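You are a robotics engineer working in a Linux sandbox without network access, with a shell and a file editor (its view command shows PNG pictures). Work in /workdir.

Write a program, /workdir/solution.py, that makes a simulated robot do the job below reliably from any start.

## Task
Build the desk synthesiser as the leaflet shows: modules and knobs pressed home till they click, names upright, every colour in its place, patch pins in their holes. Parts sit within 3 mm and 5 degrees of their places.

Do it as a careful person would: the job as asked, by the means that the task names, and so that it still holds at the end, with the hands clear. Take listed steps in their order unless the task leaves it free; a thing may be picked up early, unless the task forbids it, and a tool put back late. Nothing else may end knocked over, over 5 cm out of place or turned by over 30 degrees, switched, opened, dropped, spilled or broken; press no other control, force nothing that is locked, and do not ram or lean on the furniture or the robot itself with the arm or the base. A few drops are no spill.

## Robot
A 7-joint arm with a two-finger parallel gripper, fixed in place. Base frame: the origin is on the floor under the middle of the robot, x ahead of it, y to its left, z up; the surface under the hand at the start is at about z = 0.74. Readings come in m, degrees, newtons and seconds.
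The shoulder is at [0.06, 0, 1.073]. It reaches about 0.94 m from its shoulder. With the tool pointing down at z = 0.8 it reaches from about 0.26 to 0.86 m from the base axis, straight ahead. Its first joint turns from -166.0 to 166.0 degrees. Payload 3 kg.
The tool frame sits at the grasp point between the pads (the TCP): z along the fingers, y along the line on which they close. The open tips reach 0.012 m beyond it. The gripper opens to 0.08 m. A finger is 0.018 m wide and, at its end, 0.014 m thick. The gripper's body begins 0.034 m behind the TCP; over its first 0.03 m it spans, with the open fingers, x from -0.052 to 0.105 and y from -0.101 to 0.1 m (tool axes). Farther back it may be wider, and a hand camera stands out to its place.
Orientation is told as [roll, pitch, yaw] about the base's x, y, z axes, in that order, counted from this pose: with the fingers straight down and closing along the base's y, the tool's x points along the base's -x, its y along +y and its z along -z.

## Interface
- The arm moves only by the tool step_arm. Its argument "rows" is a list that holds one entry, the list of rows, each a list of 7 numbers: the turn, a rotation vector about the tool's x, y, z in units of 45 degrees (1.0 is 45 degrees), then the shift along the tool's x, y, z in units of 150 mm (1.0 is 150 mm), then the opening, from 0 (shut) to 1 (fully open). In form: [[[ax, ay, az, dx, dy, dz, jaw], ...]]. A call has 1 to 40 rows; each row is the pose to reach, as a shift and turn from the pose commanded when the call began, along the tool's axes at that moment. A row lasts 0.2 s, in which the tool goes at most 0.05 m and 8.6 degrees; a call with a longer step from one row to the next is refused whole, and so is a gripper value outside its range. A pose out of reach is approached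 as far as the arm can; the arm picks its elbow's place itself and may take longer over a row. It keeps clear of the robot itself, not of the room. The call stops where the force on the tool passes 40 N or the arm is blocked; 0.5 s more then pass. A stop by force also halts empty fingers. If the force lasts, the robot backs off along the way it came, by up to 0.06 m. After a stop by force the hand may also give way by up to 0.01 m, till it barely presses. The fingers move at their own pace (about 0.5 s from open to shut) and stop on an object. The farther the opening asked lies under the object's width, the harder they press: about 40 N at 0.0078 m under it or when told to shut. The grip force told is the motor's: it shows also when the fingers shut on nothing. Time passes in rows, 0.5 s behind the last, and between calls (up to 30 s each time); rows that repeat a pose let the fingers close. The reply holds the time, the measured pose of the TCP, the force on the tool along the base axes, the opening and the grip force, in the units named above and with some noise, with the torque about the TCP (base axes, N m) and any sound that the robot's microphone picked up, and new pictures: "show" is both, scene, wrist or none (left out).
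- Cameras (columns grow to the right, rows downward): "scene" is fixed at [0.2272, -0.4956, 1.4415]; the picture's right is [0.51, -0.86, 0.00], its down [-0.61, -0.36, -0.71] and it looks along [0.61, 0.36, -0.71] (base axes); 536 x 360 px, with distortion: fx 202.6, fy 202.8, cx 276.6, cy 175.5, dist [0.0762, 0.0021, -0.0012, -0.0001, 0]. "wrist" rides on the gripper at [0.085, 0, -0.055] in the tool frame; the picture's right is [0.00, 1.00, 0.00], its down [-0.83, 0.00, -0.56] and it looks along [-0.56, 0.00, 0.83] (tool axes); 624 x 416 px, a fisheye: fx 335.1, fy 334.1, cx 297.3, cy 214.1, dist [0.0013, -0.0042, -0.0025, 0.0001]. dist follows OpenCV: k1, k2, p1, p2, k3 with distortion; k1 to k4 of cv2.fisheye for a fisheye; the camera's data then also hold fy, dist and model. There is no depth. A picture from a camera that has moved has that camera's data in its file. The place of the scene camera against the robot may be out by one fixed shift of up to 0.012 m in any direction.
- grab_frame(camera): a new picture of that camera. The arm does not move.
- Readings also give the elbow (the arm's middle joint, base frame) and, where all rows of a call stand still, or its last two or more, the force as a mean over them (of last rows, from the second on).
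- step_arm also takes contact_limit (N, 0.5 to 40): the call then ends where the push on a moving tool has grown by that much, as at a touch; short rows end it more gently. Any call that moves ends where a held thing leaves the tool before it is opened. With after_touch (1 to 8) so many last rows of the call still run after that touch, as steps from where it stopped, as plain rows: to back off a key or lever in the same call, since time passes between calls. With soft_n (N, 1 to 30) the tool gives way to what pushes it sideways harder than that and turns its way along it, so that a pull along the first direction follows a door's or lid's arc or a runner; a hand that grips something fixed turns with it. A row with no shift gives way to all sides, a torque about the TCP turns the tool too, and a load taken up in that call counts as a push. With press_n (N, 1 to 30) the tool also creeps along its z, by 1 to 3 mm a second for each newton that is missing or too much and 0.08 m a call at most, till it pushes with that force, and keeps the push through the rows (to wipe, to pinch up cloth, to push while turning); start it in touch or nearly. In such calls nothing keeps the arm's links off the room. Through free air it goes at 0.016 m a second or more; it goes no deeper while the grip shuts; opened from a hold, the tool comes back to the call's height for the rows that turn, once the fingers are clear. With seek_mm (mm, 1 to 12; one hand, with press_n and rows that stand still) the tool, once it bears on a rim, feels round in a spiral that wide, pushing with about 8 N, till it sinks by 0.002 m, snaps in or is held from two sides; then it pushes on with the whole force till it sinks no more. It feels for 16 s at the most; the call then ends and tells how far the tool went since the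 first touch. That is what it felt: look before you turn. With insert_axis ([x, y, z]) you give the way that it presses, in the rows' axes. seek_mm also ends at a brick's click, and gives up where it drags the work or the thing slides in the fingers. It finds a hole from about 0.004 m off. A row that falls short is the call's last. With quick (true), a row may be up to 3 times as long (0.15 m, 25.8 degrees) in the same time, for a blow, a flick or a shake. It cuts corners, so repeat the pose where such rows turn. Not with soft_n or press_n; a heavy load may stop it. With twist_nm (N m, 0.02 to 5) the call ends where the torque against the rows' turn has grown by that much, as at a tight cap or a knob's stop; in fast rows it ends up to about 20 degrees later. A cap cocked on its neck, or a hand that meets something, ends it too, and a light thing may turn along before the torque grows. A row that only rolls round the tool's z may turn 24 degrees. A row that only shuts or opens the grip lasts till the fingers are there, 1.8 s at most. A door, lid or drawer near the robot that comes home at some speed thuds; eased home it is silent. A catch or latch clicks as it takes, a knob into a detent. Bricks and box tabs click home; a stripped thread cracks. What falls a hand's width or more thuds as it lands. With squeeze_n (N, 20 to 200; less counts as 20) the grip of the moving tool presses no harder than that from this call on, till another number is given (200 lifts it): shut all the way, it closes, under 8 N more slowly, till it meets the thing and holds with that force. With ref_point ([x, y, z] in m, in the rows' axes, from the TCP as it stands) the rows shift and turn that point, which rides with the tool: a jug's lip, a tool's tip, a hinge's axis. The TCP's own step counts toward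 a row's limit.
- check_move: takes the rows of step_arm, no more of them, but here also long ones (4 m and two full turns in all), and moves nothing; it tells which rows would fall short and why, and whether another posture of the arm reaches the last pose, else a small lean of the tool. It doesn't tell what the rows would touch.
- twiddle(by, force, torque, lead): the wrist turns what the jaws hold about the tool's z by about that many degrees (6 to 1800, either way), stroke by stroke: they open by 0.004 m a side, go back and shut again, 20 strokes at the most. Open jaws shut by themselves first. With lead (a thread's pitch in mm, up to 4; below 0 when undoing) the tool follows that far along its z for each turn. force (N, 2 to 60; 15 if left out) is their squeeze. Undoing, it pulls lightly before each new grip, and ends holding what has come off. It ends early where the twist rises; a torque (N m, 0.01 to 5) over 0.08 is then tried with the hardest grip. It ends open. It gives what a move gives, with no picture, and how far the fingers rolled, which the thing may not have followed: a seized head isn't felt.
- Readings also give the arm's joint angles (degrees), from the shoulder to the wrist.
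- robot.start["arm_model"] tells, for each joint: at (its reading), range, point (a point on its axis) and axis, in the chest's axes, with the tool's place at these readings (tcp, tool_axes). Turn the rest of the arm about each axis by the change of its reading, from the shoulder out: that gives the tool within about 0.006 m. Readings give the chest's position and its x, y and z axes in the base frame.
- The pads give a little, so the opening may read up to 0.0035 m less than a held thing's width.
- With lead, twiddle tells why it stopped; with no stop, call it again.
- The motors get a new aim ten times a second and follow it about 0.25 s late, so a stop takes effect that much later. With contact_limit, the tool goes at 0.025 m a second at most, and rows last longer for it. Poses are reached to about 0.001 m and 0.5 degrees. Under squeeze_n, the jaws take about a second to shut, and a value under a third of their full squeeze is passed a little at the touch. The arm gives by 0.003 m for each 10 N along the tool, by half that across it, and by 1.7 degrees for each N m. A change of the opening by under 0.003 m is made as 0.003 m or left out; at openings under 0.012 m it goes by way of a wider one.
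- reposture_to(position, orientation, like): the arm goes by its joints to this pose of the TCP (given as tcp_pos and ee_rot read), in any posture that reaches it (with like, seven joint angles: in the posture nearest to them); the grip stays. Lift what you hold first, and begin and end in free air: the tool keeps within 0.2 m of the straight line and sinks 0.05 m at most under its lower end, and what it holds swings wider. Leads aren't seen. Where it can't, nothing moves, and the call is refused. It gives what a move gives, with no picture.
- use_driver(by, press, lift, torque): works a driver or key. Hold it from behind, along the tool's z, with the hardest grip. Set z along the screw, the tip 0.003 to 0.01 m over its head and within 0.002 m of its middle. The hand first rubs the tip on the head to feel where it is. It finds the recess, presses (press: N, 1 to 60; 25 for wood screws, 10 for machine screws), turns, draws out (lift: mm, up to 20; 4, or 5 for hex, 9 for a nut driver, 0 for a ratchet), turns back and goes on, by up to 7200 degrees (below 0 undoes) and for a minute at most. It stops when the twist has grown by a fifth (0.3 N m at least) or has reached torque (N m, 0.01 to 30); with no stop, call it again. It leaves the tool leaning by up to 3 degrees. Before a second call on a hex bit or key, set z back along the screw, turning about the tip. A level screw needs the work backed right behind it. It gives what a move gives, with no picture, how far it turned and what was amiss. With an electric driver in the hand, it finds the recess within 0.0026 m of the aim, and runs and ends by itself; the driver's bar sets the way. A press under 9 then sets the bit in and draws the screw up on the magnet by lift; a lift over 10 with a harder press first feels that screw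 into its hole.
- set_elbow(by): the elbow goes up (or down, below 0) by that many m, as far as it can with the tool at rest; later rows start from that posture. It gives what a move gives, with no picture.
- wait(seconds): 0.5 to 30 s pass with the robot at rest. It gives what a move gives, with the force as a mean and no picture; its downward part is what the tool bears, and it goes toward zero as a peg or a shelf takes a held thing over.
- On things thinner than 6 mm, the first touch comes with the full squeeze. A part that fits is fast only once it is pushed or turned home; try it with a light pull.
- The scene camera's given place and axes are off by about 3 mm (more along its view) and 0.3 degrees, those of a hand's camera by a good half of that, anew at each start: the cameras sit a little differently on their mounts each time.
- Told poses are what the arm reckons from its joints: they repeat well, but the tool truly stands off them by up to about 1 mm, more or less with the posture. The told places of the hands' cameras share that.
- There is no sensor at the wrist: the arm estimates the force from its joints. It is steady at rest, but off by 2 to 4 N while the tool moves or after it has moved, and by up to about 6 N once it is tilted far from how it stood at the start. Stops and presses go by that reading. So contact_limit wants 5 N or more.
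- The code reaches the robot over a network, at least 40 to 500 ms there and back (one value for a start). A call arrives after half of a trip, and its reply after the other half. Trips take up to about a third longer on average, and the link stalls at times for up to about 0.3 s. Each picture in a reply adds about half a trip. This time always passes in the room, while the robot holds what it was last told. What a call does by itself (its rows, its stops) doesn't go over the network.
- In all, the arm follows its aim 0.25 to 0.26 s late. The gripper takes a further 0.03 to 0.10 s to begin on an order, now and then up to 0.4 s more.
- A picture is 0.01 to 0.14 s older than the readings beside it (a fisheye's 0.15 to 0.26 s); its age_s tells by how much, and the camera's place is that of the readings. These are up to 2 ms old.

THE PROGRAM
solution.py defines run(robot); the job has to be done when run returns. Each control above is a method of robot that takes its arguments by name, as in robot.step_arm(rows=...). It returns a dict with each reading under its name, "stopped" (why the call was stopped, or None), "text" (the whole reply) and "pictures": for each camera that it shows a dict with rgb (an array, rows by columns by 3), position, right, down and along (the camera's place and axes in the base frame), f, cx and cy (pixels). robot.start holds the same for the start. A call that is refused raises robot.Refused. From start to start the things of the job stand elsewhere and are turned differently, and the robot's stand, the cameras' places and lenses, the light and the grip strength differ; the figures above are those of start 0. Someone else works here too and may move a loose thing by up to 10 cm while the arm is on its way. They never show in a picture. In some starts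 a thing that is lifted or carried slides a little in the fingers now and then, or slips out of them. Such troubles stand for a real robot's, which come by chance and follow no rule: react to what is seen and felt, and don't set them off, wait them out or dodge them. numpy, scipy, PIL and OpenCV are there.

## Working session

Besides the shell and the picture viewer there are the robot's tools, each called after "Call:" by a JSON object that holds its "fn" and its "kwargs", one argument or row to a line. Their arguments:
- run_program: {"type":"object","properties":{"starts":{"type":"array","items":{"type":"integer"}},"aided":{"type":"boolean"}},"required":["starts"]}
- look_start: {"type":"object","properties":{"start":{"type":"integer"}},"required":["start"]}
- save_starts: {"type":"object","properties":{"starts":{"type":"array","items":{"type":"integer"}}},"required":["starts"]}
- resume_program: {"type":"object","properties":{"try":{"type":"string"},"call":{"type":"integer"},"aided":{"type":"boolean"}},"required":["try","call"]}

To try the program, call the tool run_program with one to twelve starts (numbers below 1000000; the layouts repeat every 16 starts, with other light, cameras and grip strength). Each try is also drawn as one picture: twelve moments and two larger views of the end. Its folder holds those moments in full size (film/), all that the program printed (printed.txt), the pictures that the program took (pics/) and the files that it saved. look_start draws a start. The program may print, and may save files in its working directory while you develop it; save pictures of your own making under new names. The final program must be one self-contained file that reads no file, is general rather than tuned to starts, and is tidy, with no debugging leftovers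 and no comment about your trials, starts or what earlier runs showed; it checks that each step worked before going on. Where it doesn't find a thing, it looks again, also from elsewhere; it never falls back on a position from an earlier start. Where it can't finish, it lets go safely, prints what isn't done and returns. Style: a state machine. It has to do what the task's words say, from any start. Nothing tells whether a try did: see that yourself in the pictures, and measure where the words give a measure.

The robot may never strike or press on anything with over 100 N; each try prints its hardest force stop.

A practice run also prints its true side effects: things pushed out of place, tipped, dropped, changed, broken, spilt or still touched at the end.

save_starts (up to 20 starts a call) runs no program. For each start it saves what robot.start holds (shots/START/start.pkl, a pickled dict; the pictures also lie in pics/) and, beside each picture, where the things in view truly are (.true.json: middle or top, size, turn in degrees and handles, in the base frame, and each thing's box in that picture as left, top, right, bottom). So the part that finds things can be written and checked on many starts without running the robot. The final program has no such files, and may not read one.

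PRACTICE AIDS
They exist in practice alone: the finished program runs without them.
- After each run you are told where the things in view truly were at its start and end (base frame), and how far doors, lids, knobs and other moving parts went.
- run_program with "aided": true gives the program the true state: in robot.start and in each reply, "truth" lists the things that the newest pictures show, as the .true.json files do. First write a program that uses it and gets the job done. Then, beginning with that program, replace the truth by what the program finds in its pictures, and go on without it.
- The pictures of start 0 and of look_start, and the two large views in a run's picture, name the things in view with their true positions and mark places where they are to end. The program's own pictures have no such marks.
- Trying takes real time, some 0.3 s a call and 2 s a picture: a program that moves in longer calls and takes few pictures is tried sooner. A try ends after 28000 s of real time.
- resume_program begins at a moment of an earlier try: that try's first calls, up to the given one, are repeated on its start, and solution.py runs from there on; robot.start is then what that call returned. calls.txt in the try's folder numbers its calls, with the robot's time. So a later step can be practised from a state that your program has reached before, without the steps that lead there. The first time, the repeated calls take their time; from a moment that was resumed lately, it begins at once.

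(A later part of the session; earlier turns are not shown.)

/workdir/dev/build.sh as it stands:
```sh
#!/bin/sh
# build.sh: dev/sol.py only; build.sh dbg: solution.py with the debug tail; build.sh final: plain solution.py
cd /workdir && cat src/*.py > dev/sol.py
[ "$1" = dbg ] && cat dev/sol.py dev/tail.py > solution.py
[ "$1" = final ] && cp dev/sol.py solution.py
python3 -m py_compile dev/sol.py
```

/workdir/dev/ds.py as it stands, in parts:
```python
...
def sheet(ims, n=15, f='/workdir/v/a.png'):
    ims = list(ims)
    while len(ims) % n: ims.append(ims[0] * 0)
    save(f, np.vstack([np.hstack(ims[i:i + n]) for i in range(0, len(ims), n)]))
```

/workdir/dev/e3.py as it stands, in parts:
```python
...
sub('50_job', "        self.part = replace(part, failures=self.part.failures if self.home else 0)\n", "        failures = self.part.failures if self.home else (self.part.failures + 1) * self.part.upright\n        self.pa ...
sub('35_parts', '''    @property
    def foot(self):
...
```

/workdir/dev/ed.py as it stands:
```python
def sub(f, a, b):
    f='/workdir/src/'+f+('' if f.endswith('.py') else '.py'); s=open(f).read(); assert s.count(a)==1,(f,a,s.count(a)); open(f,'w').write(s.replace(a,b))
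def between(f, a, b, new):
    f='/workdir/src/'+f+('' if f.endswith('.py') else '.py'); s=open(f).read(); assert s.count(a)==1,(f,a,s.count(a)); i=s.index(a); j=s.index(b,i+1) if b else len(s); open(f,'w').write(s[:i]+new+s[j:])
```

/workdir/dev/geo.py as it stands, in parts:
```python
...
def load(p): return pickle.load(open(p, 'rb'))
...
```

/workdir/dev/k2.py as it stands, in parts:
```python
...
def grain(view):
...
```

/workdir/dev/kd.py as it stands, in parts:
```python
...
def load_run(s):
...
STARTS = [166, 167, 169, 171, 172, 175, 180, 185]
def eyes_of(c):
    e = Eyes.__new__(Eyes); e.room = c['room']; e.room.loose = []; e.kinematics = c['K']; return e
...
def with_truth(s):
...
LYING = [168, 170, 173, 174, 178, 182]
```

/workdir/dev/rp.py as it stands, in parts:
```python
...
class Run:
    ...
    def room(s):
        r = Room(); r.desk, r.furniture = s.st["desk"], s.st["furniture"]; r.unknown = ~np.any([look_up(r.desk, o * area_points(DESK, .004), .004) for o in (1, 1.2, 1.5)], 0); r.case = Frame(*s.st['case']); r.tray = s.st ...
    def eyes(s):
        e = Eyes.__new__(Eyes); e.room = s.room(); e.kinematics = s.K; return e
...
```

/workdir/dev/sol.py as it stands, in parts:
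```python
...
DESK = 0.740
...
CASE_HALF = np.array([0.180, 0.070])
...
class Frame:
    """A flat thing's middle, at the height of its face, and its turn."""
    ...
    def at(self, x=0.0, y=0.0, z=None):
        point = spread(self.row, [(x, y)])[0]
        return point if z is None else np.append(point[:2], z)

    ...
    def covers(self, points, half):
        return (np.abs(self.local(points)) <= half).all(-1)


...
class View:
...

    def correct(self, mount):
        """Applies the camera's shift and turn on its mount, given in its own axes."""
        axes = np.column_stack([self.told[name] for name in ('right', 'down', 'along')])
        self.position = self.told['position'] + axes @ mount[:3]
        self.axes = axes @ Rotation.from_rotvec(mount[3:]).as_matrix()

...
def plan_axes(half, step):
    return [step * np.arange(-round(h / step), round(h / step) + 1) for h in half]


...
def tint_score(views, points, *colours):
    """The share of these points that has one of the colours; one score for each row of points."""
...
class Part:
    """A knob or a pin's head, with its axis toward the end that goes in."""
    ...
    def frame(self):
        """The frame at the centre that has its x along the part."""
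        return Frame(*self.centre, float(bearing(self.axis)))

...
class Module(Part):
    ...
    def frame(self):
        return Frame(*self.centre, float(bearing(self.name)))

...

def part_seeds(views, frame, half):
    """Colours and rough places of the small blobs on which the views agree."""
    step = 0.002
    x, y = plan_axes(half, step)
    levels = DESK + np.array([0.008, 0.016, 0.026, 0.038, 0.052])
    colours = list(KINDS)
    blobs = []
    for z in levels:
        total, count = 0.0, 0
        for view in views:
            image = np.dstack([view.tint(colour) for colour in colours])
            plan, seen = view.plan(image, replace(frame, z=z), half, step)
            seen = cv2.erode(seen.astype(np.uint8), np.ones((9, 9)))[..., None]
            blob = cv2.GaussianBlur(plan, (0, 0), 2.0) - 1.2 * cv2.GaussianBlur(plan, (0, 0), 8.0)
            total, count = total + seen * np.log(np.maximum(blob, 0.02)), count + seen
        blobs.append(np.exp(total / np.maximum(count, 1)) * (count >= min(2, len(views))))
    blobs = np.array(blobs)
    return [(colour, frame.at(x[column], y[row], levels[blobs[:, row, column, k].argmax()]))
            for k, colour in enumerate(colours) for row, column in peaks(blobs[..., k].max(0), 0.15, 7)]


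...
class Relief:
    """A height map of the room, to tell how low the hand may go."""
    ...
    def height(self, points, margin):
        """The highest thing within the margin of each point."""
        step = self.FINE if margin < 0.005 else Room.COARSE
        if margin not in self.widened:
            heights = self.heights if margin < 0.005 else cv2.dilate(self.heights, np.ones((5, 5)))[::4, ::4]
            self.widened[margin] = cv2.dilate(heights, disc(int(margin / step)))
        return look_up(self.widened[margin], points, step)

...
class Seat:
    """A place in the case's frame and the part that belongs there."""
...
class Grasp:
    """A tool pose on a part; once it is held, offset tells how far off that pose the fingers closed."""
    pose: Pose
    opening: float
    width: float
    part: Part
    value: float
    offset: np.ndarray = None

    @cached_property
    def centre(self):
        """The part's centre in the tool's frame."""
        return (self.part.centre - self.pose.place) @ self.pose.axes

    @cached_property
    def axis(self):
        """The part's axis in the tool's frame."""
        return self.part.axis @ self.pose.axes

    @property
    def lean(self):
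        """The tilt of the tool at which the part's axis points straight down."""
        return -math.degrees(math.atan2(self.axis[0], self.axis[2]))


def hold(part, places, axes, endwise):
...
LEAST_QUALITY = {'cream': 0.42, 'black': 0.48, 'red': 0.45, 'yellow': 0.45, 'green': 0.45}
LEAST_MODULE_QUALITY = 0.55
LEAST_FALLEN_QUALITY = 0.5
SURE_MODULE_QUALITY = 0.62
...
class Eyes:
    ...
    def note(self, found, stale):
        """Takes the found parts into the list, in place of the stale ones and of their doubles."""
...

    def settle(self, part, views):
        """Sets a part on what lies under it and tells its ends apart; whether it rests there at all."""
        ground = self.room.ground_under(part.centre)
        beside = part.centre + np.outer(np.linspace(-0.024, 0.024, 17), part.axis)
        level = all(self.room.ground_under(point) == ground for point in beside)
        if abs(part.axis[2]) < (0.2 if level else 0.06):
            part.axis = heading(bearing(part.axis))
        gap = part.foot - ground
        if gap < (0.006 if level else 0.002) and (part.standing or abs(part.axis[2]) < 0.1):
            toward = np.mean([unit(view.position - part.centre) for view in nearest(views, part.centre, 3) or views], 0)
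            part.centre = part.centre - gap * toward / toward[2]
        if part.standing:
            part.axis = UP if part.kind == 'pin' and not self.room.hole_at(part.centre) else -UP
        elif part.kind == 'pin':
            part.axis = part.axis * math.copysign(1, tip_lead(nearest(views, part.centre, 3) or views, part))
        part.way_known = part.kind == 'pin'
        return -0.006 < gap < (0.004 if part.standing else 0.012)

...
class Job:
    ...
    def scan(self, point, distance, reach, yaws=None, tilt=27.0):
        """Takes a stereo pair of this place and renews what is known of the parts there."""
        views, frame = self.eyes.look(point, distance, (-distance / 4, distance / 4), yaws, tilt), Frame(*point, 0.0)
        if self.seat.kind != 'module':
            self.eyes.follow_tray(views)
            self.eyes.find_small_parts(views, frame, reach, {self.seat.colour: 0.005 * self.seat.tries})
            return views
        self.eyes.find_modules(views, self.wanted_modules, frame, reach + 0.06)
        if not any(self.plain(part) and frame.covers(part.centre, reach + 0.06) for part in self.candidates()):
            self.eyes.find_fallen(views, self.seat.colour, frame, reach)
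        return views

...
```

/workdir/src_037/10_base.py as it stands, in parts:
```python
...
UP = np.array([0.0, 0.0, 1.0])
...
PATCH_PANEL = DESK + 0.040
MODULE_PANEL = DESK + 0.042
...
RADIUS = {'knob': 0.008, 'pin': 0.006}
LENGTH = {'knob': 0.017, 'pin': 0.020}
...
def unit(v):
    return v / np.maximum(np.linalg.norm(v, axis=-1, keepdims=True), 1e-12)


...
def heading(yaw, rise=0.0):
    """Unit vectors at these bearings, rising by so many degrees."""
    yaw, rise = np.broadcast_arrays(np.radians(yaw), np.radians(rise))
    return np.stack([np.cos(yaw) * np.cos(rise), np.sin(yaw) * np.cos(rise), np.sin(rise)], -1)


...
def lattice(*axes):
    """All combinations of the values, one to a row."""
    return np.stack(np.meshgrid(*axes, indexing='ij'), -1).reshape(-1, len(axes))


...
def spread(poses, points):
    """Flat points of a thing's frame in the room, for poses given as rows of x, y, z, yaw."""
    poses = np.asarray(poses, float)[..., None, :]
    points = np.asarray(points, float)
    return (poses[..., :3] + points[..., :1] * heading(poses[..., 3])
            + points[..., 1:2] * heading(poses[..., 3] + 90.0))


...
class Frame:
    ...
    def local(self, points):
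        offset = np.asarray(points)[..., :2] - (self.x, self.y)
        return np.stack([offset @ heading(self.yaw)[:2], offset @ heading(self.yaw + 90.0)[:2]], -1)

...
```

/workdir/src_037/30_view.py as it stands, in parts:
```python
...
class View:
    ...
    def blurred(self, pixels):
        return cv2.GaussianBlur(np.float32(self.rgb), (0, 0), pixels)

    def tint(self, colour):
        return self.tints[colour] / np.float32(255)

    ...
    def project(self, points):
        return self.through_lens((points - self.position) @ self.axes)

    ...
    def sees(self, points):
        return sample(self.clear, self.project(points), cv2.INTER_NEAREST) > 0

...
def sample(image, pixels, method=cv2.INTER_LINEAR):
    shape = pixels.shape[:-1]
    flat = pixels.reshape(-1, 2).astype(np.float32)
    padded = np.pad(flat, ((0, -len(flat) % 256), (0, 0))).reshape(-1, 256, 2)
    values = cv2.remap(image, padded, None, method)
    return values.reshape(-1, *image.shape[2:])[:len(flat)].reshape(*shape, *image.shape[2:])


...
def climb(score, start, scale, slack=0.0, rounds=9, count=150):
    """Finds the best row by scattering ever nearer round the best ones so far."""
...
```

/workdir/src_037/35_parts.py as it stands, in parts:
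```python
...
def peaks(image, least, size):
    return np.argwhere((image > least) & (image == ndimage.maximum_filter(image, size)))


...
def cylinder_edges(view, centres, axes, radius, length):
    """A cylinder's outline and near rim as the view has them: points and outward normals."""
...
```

View /workdir/v/a.png

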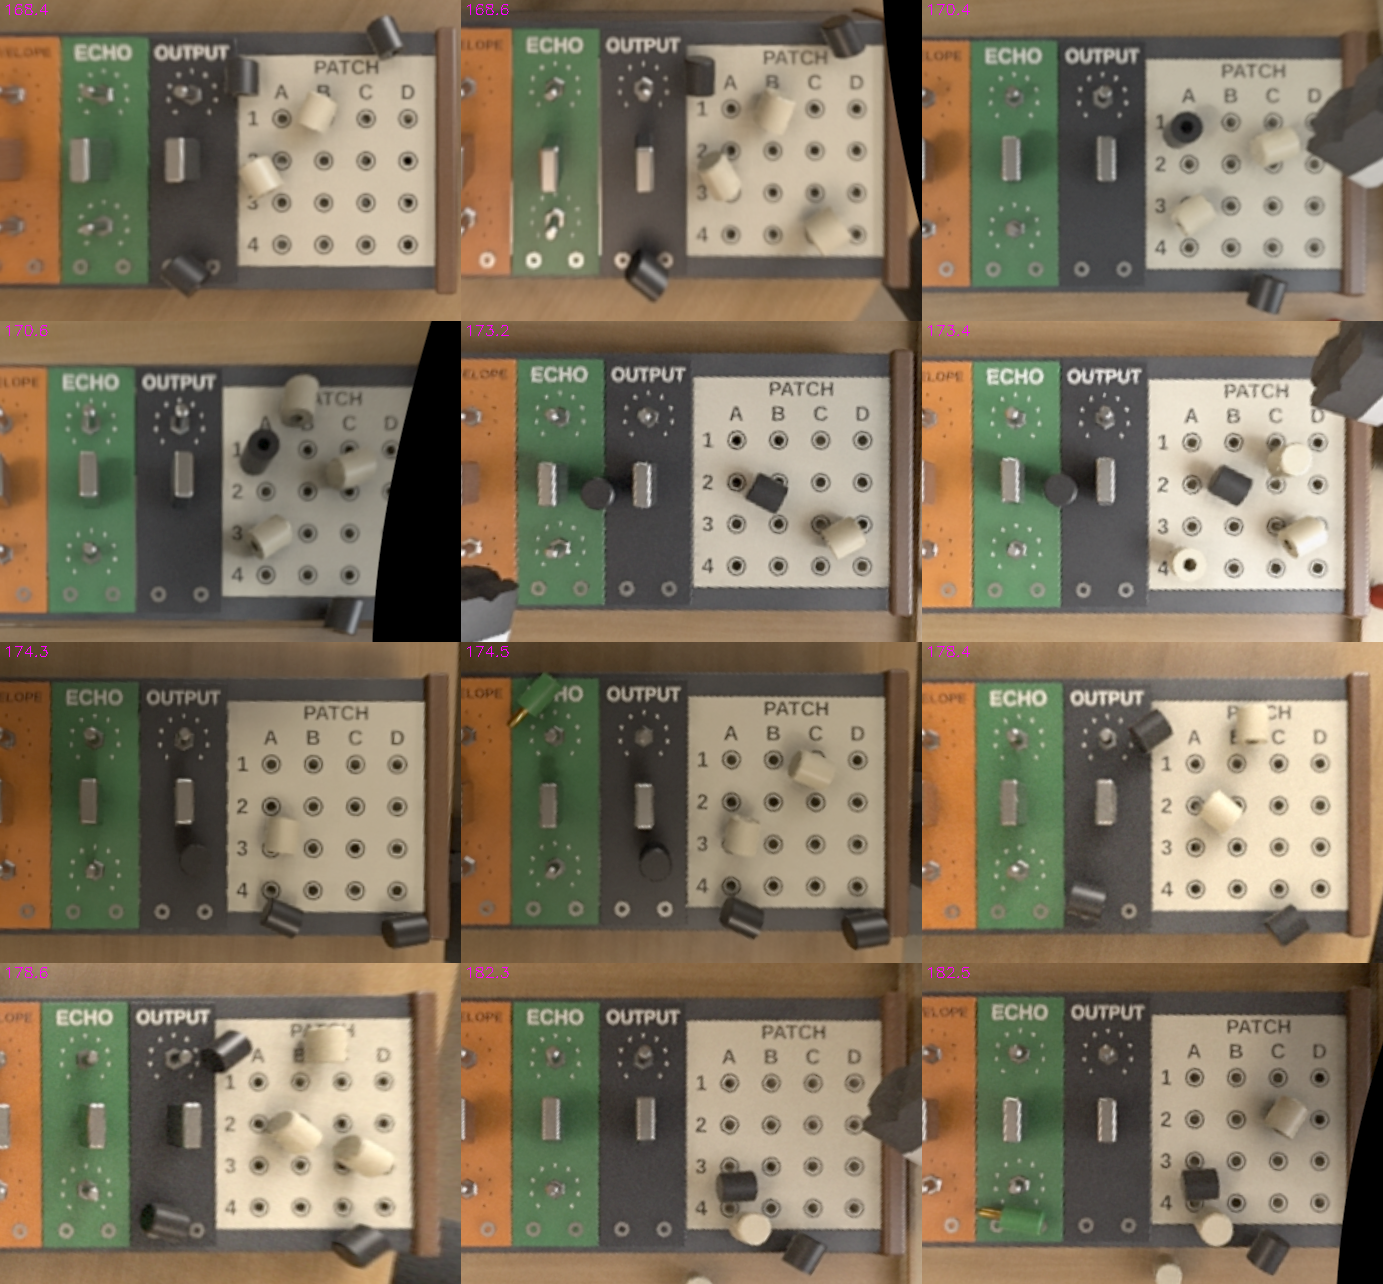

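```bash
cd /workdir/dev && cat >> kd.py <<'E'
HAND_LABELS = {
 168: [('black', .083, .033, 1), ('cream', .079, -.008, 1), ('black', .042, -.057, 1), ('black', .141, .063, 1), ('cream', .108, .025, 1), ('cream', .134, -.036, 1), None],
 170: [('black', .082, .016, 0), ('cream', .126, .006, 1), ('black', .123, -.066, 1), None, ('cream', .085, -.027, 1), ('cream', .1, .043, 1), None],
 173: [('black', .02, -.006, 0), ('cream', .143, -.028, 1), ('black', .105, -.003, 1), ('cream', .134, .011, 0), ('cream', .083, -.041, 0)],
 174: [('black', .153, -.064, 1), ('cream', .091, -.016, 1), ('black', .046, -.029, 0), ('black', .09, -.058, 1), ('cream', .125, .016, 1), ('green', -.012, .055, 1)],
 178: [('black', .032, -.05, 1), ('cream', .099, -.005, 1), ('black', .065, .036, 1), ('black', .134, -.063, 1), ('cream', .117, .04, 1), ('cream', .131, -.017, 1), None],
 182: [None, ('black', .125, -.064, 1), ('black', .089, -.03, 1), ('cream', .096, -.051, 0), ('cream', .134, .005, 1), ('green', 0, -.048, 1)]}
def labelled(s):
    """c['knobs'] = (colour, xy, lying)"""
    if s in STARTS:
        C = with_truth(s)
        for c in C: c['knobs'] = [(col, xy, int((s, k) in ((169, 3), (175, 4)))) for k, (col, xy) in enumerate(c['knobs'])]
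        return C
    C = load_run(s)
    for k, c in enumerate(C):
        c['knobs'] = [(l[0], np.array(l[1:3]), l[3]) for l in HAND_LABELS[s][:k + 1] if l]
        if s == 168 and any(np.linalg.norm(c['room'].case.local(np.array(t['centre'])) - (.069, .042)) < .004 for t in c['true']): c['knobs'][0] = ('black', np.array([.069, .042]), 1)
    return C
E
cat > k5.py <<'E'
from kd import *
import k2
from multiprocessing import Pool
def field(view):
    if not hasattr(view, 'G'):
        k2.grain(view); view.abs['green'] = view.tint('green')
        log = np.log(view.blurred(0.7) + 25.0)
        sl = cv2.Sobel(log, -1, 1, 0) + 1j * cv2.Sobel(log, -1, 0, 1)
        g = (sl ** 2).mean(2) / ((np.abs(sl) ** 2).mean(2) + .11 ** 2)
        view.G = np.float32(np.dstack([g.real, g.imag]))
    return view.G
def grain_at(view, points, normals):
    px = view.project(points); ways = unit(view.project(points + 1e-4 * normals) - px) @ (1, 1j)
    return sample(field(view), px) @ (1, -1j) * ways ** 2 * sample(view.clear, px, cv2.INTER_NEAREST)
def terms(views, kind, colour, rows):
    centres, axes = rows[:, :3], heading(rows[:, 3], rows[:, 4]); out = []
    for view in views:
        points, normals = cylinder_edges(view, centres, axes, RADIUS[kind], LENGTH[kind])
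        al = grain_at(view, points, normals).real
        top = np.r_[8:14, 20:26]
        mid = points[:, top].mean(1, keepdims=True)
        face = mid + 0.6 * (points[:, top] - mid)
        side = (centres[:, None] + (points[:, 15:19] - points[:, 14:20].mean(1, keepdims=True) * 0 - centres[:, None]))
        side = np.concatenate([points[:, 15:19] * (1 - f) + f * points[:, 21:25] for f in (.25, .5, .75)], 1)
        gs = grain_at(view, side, np.broadcast_to(axes[:, None], side.shape))
        fm = np.linalg.norm(sample(field(view), view.project(face)), axis=-1)
        inner = view.project((points[:, :20] + centres[:, None]) / 2)
        inner2 = view.project(points[:, :20] - .002 * normals[:, :20])
        out.append([al[:, 8:14].mean(1), al[:, 20:26].mean(1), al[:, :8].mean(1), al[:, 14:20].mean(1), fm.mean(1), gs.real.mean(1), np.abs(gs).mean(1), sample(view.abs[colour], inner).mean(1), sample(view.abs[colour], inner2).mean(1)])
    return np.mean(out, 0)
WS = np.array([.36, .36, .05, .23, -.35, 0, 0, .3, 0]); WL = np.array([.2, .2, .35, .25, 0, -.2, -.2, .3, 0])
if os.path.exists('k5w.pkl'): WS, WL = pickle.load(open('k5w.pkl', 'rb'))
def one(s):
    res = []; C = labelled(s)
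    while C:
        c = C.pop(); case = c['room'].case
        xy = lattice(np.arange(-.168, .17, .0025), np.arange(-.068, .069, .0025)); shape = (136, 55)
        P = spread(case.row, xy); P[:, 2] = np.where(xy[:, 0] < .064, MODULE_PANEL, PATCH_PANEL)
        for j, V in enumerate(c['pairs']):
            if s in STARTS and j == 2: continue
            ok = np.all([v.sees(P) for v in V], 0); [field(v) for v in V]
            for colour in ('black', 'cream', 'green'):
                if colour == 'green' and c['colour'] != 'green': continue
                kind = 'pin' if colour == 'green' else 'knob'
                gate = ok & (np.min([sample(cv2.blur(v.abs[colour], (7, 7)), v.project(P + .008 * UP)) for v in V], 0) > .4)
                for lying, W in ((0, WS), (1, WL)):
                    best = np.full(len(P), -1.); by = np.zeros(len(P)); z = RADIUS[kind] if lying else LENGTH[kind] / 2
                    if not gate.any(): continue
                    for yaw in (range(0, 180, 20) if lying else [0]):
                        rows = np.column_stack([P[gate] + z * UP, np.full((gate.sum(), 2), (yaw, 0 if lying else 90))])
                        sc = np.full(len(P), -1.); sc[gate] = W @ terms(V, kind, colour, rows) - W[7:].sum()
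                        by[sc > best] = yaw; best = np.maximum(best, sc)
                    pk = sorted(peaks(best.reshape(shape), .05, 5), key=lambda p: -best[p[0] * 55 + p[1]])[:7]
                    for r_, c_ in pk:
                        i = r_ * 55 + c_
                        row, q = climb(lambda rr, sl: W @ terms(V, kind, colour, rr) - W[7:].sum(), [*(P[i] + z * UP), by[i], 0 if lying else 90], (.001, .001, .0005, 8 * lying, 2 * lying), rounds=4, count=25)
                        loc = case.local(row[:3])
                        d, t = min([(np.linalg.norm(loc - t[1]), t) for t in c['knobs']], key=lambda x: x[0], default=(1, None))
                        res.append(dict(name=c['name'], j=j, col=colour, lying=lying, xy=loc, q=q, d=d, t=t, X=terms(V, kind, colour, row[None])[:, 0], row=row))
    return res
if __name__ == '__main__':
    with Pool(2, maxtasksperchild=1) as pool: res = sum(pool.map(one, LYING + STARTS, 1), [])
    pickle.dump(res, open('k5.pkl', 'wb'))
E
cat > k6.py <<'E'
import pickle, numpy as np
from scipy.optimize import minimize
np.set_printoptions(suppress=True, linewidth=200)
res = pickle.load(open('k5.pkl', 'rb'))
for lying in (0, 1):
    it = [r for r in res if r['lying'] == lying and (r['d'] > .014 or r['d'] < .005 and r['t'][0] == r['col'] and r['t'][2] == lying)]
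    y = np.array([r['d'] < .01 for r in it]); X = np.array([r['X'] for r in it]); col = np.array([r['col'] for r in it])
    print('lying', lying, y.sum(), len(y), 'pos', X[y].mean(0).round(2), 'neg', X[~y].mean(0).round(2))
    for use in ([0, 1, 2, 3, 4, 5, 6, 7, 8], [0, 1, 2, 3, 4, 7], [0, 1, 2, 3, 5, 6, 7], [0, 1, 2, 3, 7], [0, 1, 2, 3, 8]):
        m = np.zeros(9); m[use] = 1
        f = lambda w: np.logaddexp(0, -(2 * y - 1) * (X @ (w[:9] * m) + w[9])).sum() + .004 * (w[:9] ** 2).sum()
        o = minimize(f, np.zeros(10)); w = o.x; n = w[:4].sum(); sc = (X @ w[:9] - w[7:9].sum()) / n
        print('  loss %.1f' % o.fun, (w[:9] / n).round(2), 'th %.2f' % (-(w[9] + w[7:9].sum()) / n), *[f"{k}: pos {np.percentile(sc[y & (col == k)], [0, 5, 20, 50]).round(2)} neg {np.sort(sc[~y & (col == k)])[[-10, -3, -1]].round(2)}" for k in ('cream', 'black')])
    for r in sorted([r for r in it if r['d'] > .01], key=lambda r: -r['q'])[:6]: print('   neg', r['name'], r['j'], r['col'], r['xy'].round(3), round(r['q'], 2), r['X'].round(2))
    for r in it:
        if r['col'] == 'green' and (r['d'] < .01 or r['q'] > .3): print('   green', r['name'], r['j'], r['xy'].round(3), round(r['q'], 2), round(r['d'], 3))
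E
time timeout 560 python3 k5.py && python3 k6.py
```

```text
lying 0 290 2050 pos [0.67 0.69 0.54 0.54 0.24 0.03 0.72 0.99 0.96] neg [0.27 0.22 0.2  0.25 0.31 0.   0.45 0.98 0.97]
  loss 23.6 [ 0.36  0.44  0.    0.19 -0.25 -0.08 -0.02  0.08 -0.04] th 0.33 cream: pos [0.27 0.51 0.6  0.69] neg [0.28 0.32 0.37] black: pos [0.29 0.36 0.44 0.51] neg [0.27 0.3  0.34]
  loss 26.0 [ 0.36  0.43  0.03  0.19 -0.28  0.    0.    0.07  0.  ] th 0.33 cream: pos [0.28 0.52 0.6  0.7 ] neg [0.27 0.32 0.37] black: pos [0.27 0.36 0.44 0.51] neg [0.27 0.31 0.34]
  loss 34.6 [ 0.34  0.45 -0.    0.22  0.   -0.1  -0.04  0.18  0.  ] th 0.42 cream: pos [0.37 0.54 0.61 0.7 ] neg [0.37 0.41 0.46] black: pos [0.37 0.43 0.49 0.56] neg [0.39 0.42 0.44]
  loss 42.4 [0.32 0.45 0.05 0.18 0.   0.   0.   0.3  0.  ] th 0.45 cream: pos [0.41 0.56 0.64 0.73] neg [0.4  0.43 0.5 ] black: pos [0.4  0.46 0.51 0.59] neg [0.43 0.47 0.49]
  loss 37.8 [0.34 0.44 0.02 0.21 0.   0.   0.   0.   0.24] th 0.44 cream: pos [0.43 0.57 0.63 0.73] neg [0.41 0.46 0.49] black: pos [0.38 0.45 0.51 0.58] neg [0.41 0.44 0.47]
   neg 170.6 1 cream [ 0.071 -0.049] 0.34 [0.38 0.5  0.37 0.65 0.41 0.02 0.76 0.99 0.97]
   neg 180.1 1 black [0.054 0.002] 0.3 [ 0.4   0.51  0.58  0.47  0.47 -0.06  0.77  1.    1.  ]
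   neg 174.4 2 cream [0.155 0.047] 0.3 [ 0.36  0.28  0.71  0.26  0.08 -0.    0.22  1.    1.  ]
   neg 170.6 0 cream [ 0.071 -0.049] 0.3 [ 0.32  0.43  0.34  0.64  0.39 -0.05  0.84  1.    0.98]
   neg 166.4 1 cream [-0.121 -0.031] 0.29 [0.65 0.54 0.57 0.11 0.57 0.2  0.87 1.   0.99]
   neg 180.1 0 black [0.057 0.007] 0.28 [ 0.36  0.53  0.68  0.47  0.52 -0.06  0.6   1.    1.  ]
lying 1 297 2587 pos [ 0.59  0.41  0.66  0.57  0.79 -0.62  0.69  0.96  0.9 ] neg [ 0.45  0.35  0.31  0.23  0.64 -0.12  0.38  0.97  0.93]
  loss 93.7 [-0.04  0.42  0.18  0.44 -0.02 -1.38 -0.67  0.42  0.08] th 0.59 cream: pos [0.34 0.57 0.71 0.88] neg [0.53 0.79 1.08] black: pos [0.44 0.62 0.75 0.9 ] neg [0.51 0.61 0.7 ]
  loss 261.5 [-0.04  0.21  0.52  0.32  0.19  0.    0.    0.23  0.  ] th 0.63 cream: pos [0.44 0.55 0.61 0.72] neg [0.63 0.69 0.97] black: pos [0.45 0.53 0.63 0.74] neg [0.66 0.71 0.79]
  loss 94.0 [-0.05  0.42  0.19  0.45  0.   -1.37 -0.69  0.51  0.  ] th 0.60 cream: pos [0.36 0.59 0.72 0.88] neg [0.54 0.8  1.09] black: pos [0.45 0.63 0.76 0.9 ] neg [0.52 0.62 0.72]
  loss 274.9 [0.03 0.22 0.48 0.28 0.   0.   0.   0.16 0.  ] th 0.49 cream: pos [0.28 0.41 0.47 0.57] neg [0.48 0.52 0.77] black: pos [0.31 0.38 0.48 0.59] neg [0.51 0.56 0.62]
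  loss 280.9 [0.02 0.23 0.47 0.28 0.   0.   0.   0.   0.02] th 0.49 cream: pos [0.28 0.41 0.48 0.57] neg [0.49 0.55 0.77] black: pos [0.31 0.39 0.5  0.59] neg [0.51 0.57 0.62]
   neg 166.4 0 cream [-0.12  -0.031] 0.74 [ 0.66  0.46  0.93  0.75  0.95 -0.63  0.65  1.    1.  ]
   neg 166.4 1 cream [-0.119 -0.03 ] 0.72 [ 0.64  0.42  0.95  0.74  0.95 -0.58  0.62  1.    1.  ]
   neg 182.2 2 black [0.056 0.002] 0.59 [ 0.89  0.87  0.21  0.91  0.98 -0.09  0.38  1.    0.99]
   neg 180.1 1 black [-0.131  0.001] 0.59 [ 0.85  0.37  0.78  0.57  0.96 -0.57  0.77  0.9   0.72]
   neg 182.0 2 black [0.056 0.006] 0.58 [0.97 0.97 0.31 0.63 0.99 0.01 0.36 1.   1.  ]
   neg 182.5 0 green [0.01  0.006] 0.56 [ 0.88  0.85  0.19  0.86  0.94 -0.19  0.51  1.    1.  ]
   green 168.6 0 [ 0.008 -0.005] 0.47 0.062
   green 168.6 0 [ 0.008 -0.013] 0.4 0.056
   green 168.6 0 [-0.019 -0.009] 0.33 0.078
   green 168.6 0 [0.008 0.045] 0.34 0.061
   green 168.6 0 [0.008 0.054] 0.33 0.062
   green 168.6 0 [ 0.008 -0.04 ] 0.31 0.038
   green 168.6 1 [ 0.009 -0.003] 0.38 0.064
   green 168.6 1 [-0.018 -0.005] 0.3 0.079
   green 168.6 2 [-0.021 -0.038] 0.32 0.065
   green 170.6 0 [-0.004 -0.055] 0.42 0.093
   green 170.6 0 [-0.018 -0.055] 0.3 0.106
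   green 170.6 0 [0.012 0.002] 0.3 0.072
   green 170.6 1 [-0.003 -0.055] 0.4 0.093
   green 170.6 1 [0.01  0.002] 0.33 0.073
   green 170.6 1 [-0.017 -0.056] 0.32 0.106
   green 170.6 1 [ 0.008 -0.055] 0.32 0.082
   green 170.6 2 [0.007 0.007] 0.47 0.075
   green 170.6 2 [ 0.008 -0.002] 0.52 0.076
   green 170.6 2 [0.007 0.021] 0.44 0.075
   green 170.6 2 [ 0.008 -0.015] 0.41 0.078
   green 170.6 2 [0.007 0.039] 0.4 0.078
   green 170.6 2 [ 0.008 -0.058] 0.36 0.083
   green 170.6 2 [ 0.009 -0.045] 0.35 0.079
   green 174.5 0 [-0.012  0.056] 0.5 0.001
   green 174.5 0 [0.007 0.022] 0.32 0.039
   green 174.5 1 [-0.013  0.056] 0.47 0.001
   green 174.5 2 [-0.009  0.053] 0.32 0.004
   green 182.5 0 [0.01  0.012] 0.49 0.061
   green 182.5 0 [0.01  0.006] 0.56 0.055
   green 182.5 0 [-0.001 -0.05 ] 0.46 0.002
   green 182.5 0 [ 0.009 -0.013] 0.38 0.036
   green 182.5 0 [0.01  0.046] 0.3 0.095
   green 182.5 1 [-0.001 -0.05 ] 0.49 0.002
   green 182.5 2 [-0.002 -0.05 ] 0.57 0.003
   green 182.5 2 [-0.018  0.002] 0.49 0.053
   green 182.5 2 [-0.018 -0.013] 0.37 0.039
   green 182.5 2 [-0.018  0.037] 0.36 0.086
   green 182.5 2 [-0.018 -0.028] 0.33 0.027
   green 182.5 2 [-0.019 -0.034] 0.32 0.024
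   green 182.5 2 [-0.018 -0.053] 0.37 0.018
real	1m46.268s
user	3m26.941s
sys	0m2.427s
```

```bash
cd /workdir/dev && python3 - <<'E'
from ed import *
sub('30_view', '''    def correct(self, mount):
''', '''    @cached_property
    def grain(self):
        """Each pixel's slope at twice its angle, cut to a length near 1 unless it is lost in the noise."""
        log = np.log(self.blurred(0.7) + 25.0)
        slopes = cv2.Sobel(log, -1, 1, 0) + 1j * cv2.Sobel(log, -1, 0, 1)
        grain = (slopes ** 2).mean(2) / ((np.abs(slopes) ** 2).mean(2) + 0.012)
        return np.float32(np.dstack([grain.real, grain.imag]))

    def grain_at(self, points, ways):
        """The grain as complex numbers: 1 where the picture changes along these ways, -1 where across them."""
        pixels = self.project(points)
        turns = (unit(self.project(points + 1e-4 * ways) - pixels) @ (1, 1j)) ** 2
        return sample(self.grain, pixels) @ (1, -1j) * turns * sample(self.clear, pixels, cv2.INTER_NEAREST)

    def correct(self, mount):
''')
sub('35_parts', '''def part_seeds(views, frame, half):
''', '''def grain_score(views, kind, tint, rows):
    """Rates rows like cylinder_score, but by the faint outline and ribs that a part shows on its own colour."""
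    centres, axes = rows[:, :3], heading(rows[:, 3], rows[:, 4])
    scores, ring = [], np.r_[8:14, 20:26]
    for view in views:
        points, normals = cylinder_edges(view, centres, axes, RADIUS[kind], LENGTH[kind])
        edges = np.split(view.grain_at(points, normals).real, (8, 14, 20), axis=1)
        sides, near_end, far_end, brow = (edge.mean(1) for edge in edges)
        face = view.grain_at(0.6 * points[:, ring] + 0.4 * points[:, ring].mean(1, keepdims=True), normals[:, ring])
        ribs = view.grain_at(np.hstack(np.linspace(points[:, 15:19], points[:, 21:25], 5)[1:4]), axes[:, None])
        on_end = 0.4 * (near_end + brow) + 0.2 * far_end - 0.27 * np.abs(face).mean(1)
        on_side = 0.1 * sides + 0.24 * (far_end + brow) - (0.75 * ribs.real + 0.37 * np.abs(ribs)).mean(1)
        painted = tint_score([view], (points[:, :20] + centres[:, None]) / 2, tint)
        scores.append(np.where(rows[:, 4] > 45.0, on_end, on_side) + 0.25 * painted)
    return np.mean(scores, 0)


def fit_hidden(views, kind, colour, places):
    """The knob or pin that best explains the views on one of these places; None if none has its colour."""
    def fit(height, yaws, rise, scale):
        rows = [np.hstack([places + height * UP, np.full((len(places), 2), (yaw, rise))]) for yaw in yaws]
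        scores = np.concatenate([grain_score(views, kind, tint, some) for some in rows])
        row, quality = climb(lambda trials, slack: grain_score(views, kind, tint, trials),
                             np.vstack(rows)[np.argsort(-scores)[:30]], scale, rounds=6)
        return Part(kind, colour, row[:3], heading(row[3], row[4]), quality)

    tint = 'dull' if colour == 'cream' else colour
    spots = places[:, None] + RADIUS[kind] * UP + 0.003 * heading(np.arange(0, 360, 60))
    places = places[np.all([tint_score([view], spots, tint) > 0.4 for view in views], 0)]
    if len(places) == 0:
        return None
    return max(fit(LENGTH[kind] / 2, [0], 90, (0.001, 0.001, 0.0005, 0, 0)),
               fit(RADIUS[kind], range(0, 180, 15), 0, (0.001, 0.001, 0.0005, 8, 2)), key=lambda part: part.quality)


def part_seeds(views, frame, half):
''')
sub('48_hand', '''    def settle(self, part, views):
''', '''    def find_hidden(self, views, seat, frame, reach):
        """Lists the seat's knob or pin if it lies on the case within reach of the frame, hidden by its colour."""
        places = spread(self.room.case.row, lattice(*plan_axes(CASE_HALF, 0.002)))
        places[:, 2] = Relief(self.room).height(places, 0.004)
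        free = frame.covers(places, reach) & (places[:, 2] < MODULE_PANEL + 0.001)
        part = fit_hidden(views, seat.kind, seat.colour, places[free]) if free.any() else None
        if part and part.quality + 0.003 * seat.tries > LEAST_HIDDEN_QUALITY and self.settle(part, views):
            self.note([part], [])

    def settle(self, part, views):
''')
sub('48_hand', "LEAST_MODULE_QUALITY = 0.55\n", "LEAST_HIDDEN_QUALITY = 0.6\nLEAST_MODULE_QUALITY = 0.55\n")
sub('50_job', '''{self.seat.colour: 0.005 * self.seat.tries})
''', '''{self.seat.colour: 0.005 * self.seat.tries})
            self.eyes.find_hidden(views, self.seat, frame, reach)
''')
E
cd .. && sh dev/build.sh && cd dev && cat > k7.py <<'E'
from kd import *
import sol
from multiprocessing import Pool
sol.LEAST_HIDDEN_QUALITY = 0
def one(s):
    res = []; C = labelled(s)
    while C:
        c = C.pop(); case = c['room'].case; k = int(c['name'][4:])
        if s == 166 and k >= 4: c['knobs'][4] = ('cream', np.array([-.12, -.031]), 1)
        if s in LYING and not HAND_LABELS[s][k]: continue
        kind = 'pin' if c['colour'] == 'green' else 'knob'
        mk = lambda t: Part('knob', 'x', case.at(*t[1], .79), UP)
        for j, V in enumerate(c['pairs']):
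            fr = Frame(*c['at'][:2], DESK, 0.); out = []
            for hide in (c['knobs'][:-1], c['knobs']):
                e = eyes_of(c); e.room.loose = [mk(t) for t in hide]; t0 = time.time()
                e.find_hidden(V, Seat('', kind, c['colour'], 0, 0), fr, .17 if j == 0 else .06)
                P = [p for p in e.room.loose if p.colour != 'x']; out.append(P[0] if P else None)
            p, n = out; t = c['knobs'][-1]
            res.append(dict(name=c['name'], j=j, col=c['colour'], lying=t[2], p=p, n=n, d=np.linalg.norm(case.local(p.centre) - t[1]) if p else 1, nxy=n and case.local(n.centre), dt=time.time() - t0,
                chip=chip(V[0], p, f"{c['name']} {p.quality:.2f}", 22, 3) if p else None, nchip=chip(V[0], n, f"{c['name']} {n.quality:.2f}", 22, 3) if n else None))
    return res
if __name__ == '__main__':
    with Pool(2, maxtasksperchild=1) as pool: res = sum(pool.map(one, LYING + STARTS, 1), [])
    pickle.dump(res, open('k7.pkl', 'wb'))
    for col in ('cream', 'black', 'green'):
        for ly in (0, 1):
            R = [r for r in res if r['col'] == col and r['lying'] == ly]
            if not R: continue
            good = [r for r in R if r['d'] < .007 and r['p'].standing != ly]
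            print(col, 'lying' if ly else 'standing', len(good), '/', len(R), 'q', np.sort([r['p'].quality for r in good])[:8].round(2), 'median', np.median([r['p'].quality for r in good]).round(2), 'd', np.percentile([r['d'] for r in good], [50, 90]).round(4))
            print('    bad', [(r['name'], r['j'], r['p'] and round(r['p'].quality, 2), round(r['d'], 3)) for r in R if not any(r is g for g in good)])
        print('  neg', np.sort([r['n'].quality for r in res if r['col'] == col and r['n']])[::-1][:14].round(2))
    print('time', np.percentile([r['dt'] for r in res], [50, 100]))
    N = sorted([r for r in res if r['n']], key=lambda r: -r['n'].quality)[:20]
    P = sorted([r for r in res if r['p']], key=lambda r: r['p'].quality - (r['d'] > .007))[:50]
    sheet([r['nchip'] for r in N] + [r['chip'] for r in P], 10)
E
time timeout 570 python3 k7.py
```

```text
cream standing 72 / 72 q [0.71 0.73 0.77 0.82 0.85 0.87 0.88 0.89] median 0.98 d [0.0016 0.0025]
    bad []
cream lying 43 / 45 q [0.57 0.66 0.71 0.72 0.73 0.73 0.73 0.74] median 0.8 d [0.002  0.0035]
    bad [('175.4', 1, 0.59, np.float64(0.003)), ('175.4', 2, 0.56, np.float64(0.015))]
  neg [0.71 0.68 0.67 0.67 0.64 0.63 0.62 0.61 0.6  0.6  0.6  0.59 0.59 0.58]
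black standing 72 / 78 q [0.6  0.63 0.66 0.66 0.67 0.68 0.69 0.7 ] median 0.8 d [0.0014 0.0026]
    bad [('172.0', 0, 0.48, np.float64(0.046)), ('172.0', 1, 0.57, np.float64(0.073)), ('172.0', 2, 0.54, np.float64(0.069)), ('180.3', 0, 0.54, np.float64(0.171)), ('180.3', 1, 0.51, np.float64(0.018)), ('180.3', 2, 0.63, np.float64(0.03))]
black lying 39 / 39 q [0.64 0.64 0.7  0.72 0.73 0.74 0.75 0.75] median 0.8 d [0.0019 0.0035]
    bad []
  neg [0.68 0.66 0.64 0.63 0.61 0.61 0.61 0.6  0.59 0.58 0.57 0.57 0.57 0.57]
green lying 6 / 6 q [0.7  0.72 0.75 0.78 0.84 0.86] median 0.77 d [0.0009 0.0024]
    bad []
  neg [0.64 0.61 0.54 0.52 0.52 0.45]
time [0.4613 1.0952]
real	2m17.247s
user	4m24.498s
sys	0m2.485s
```

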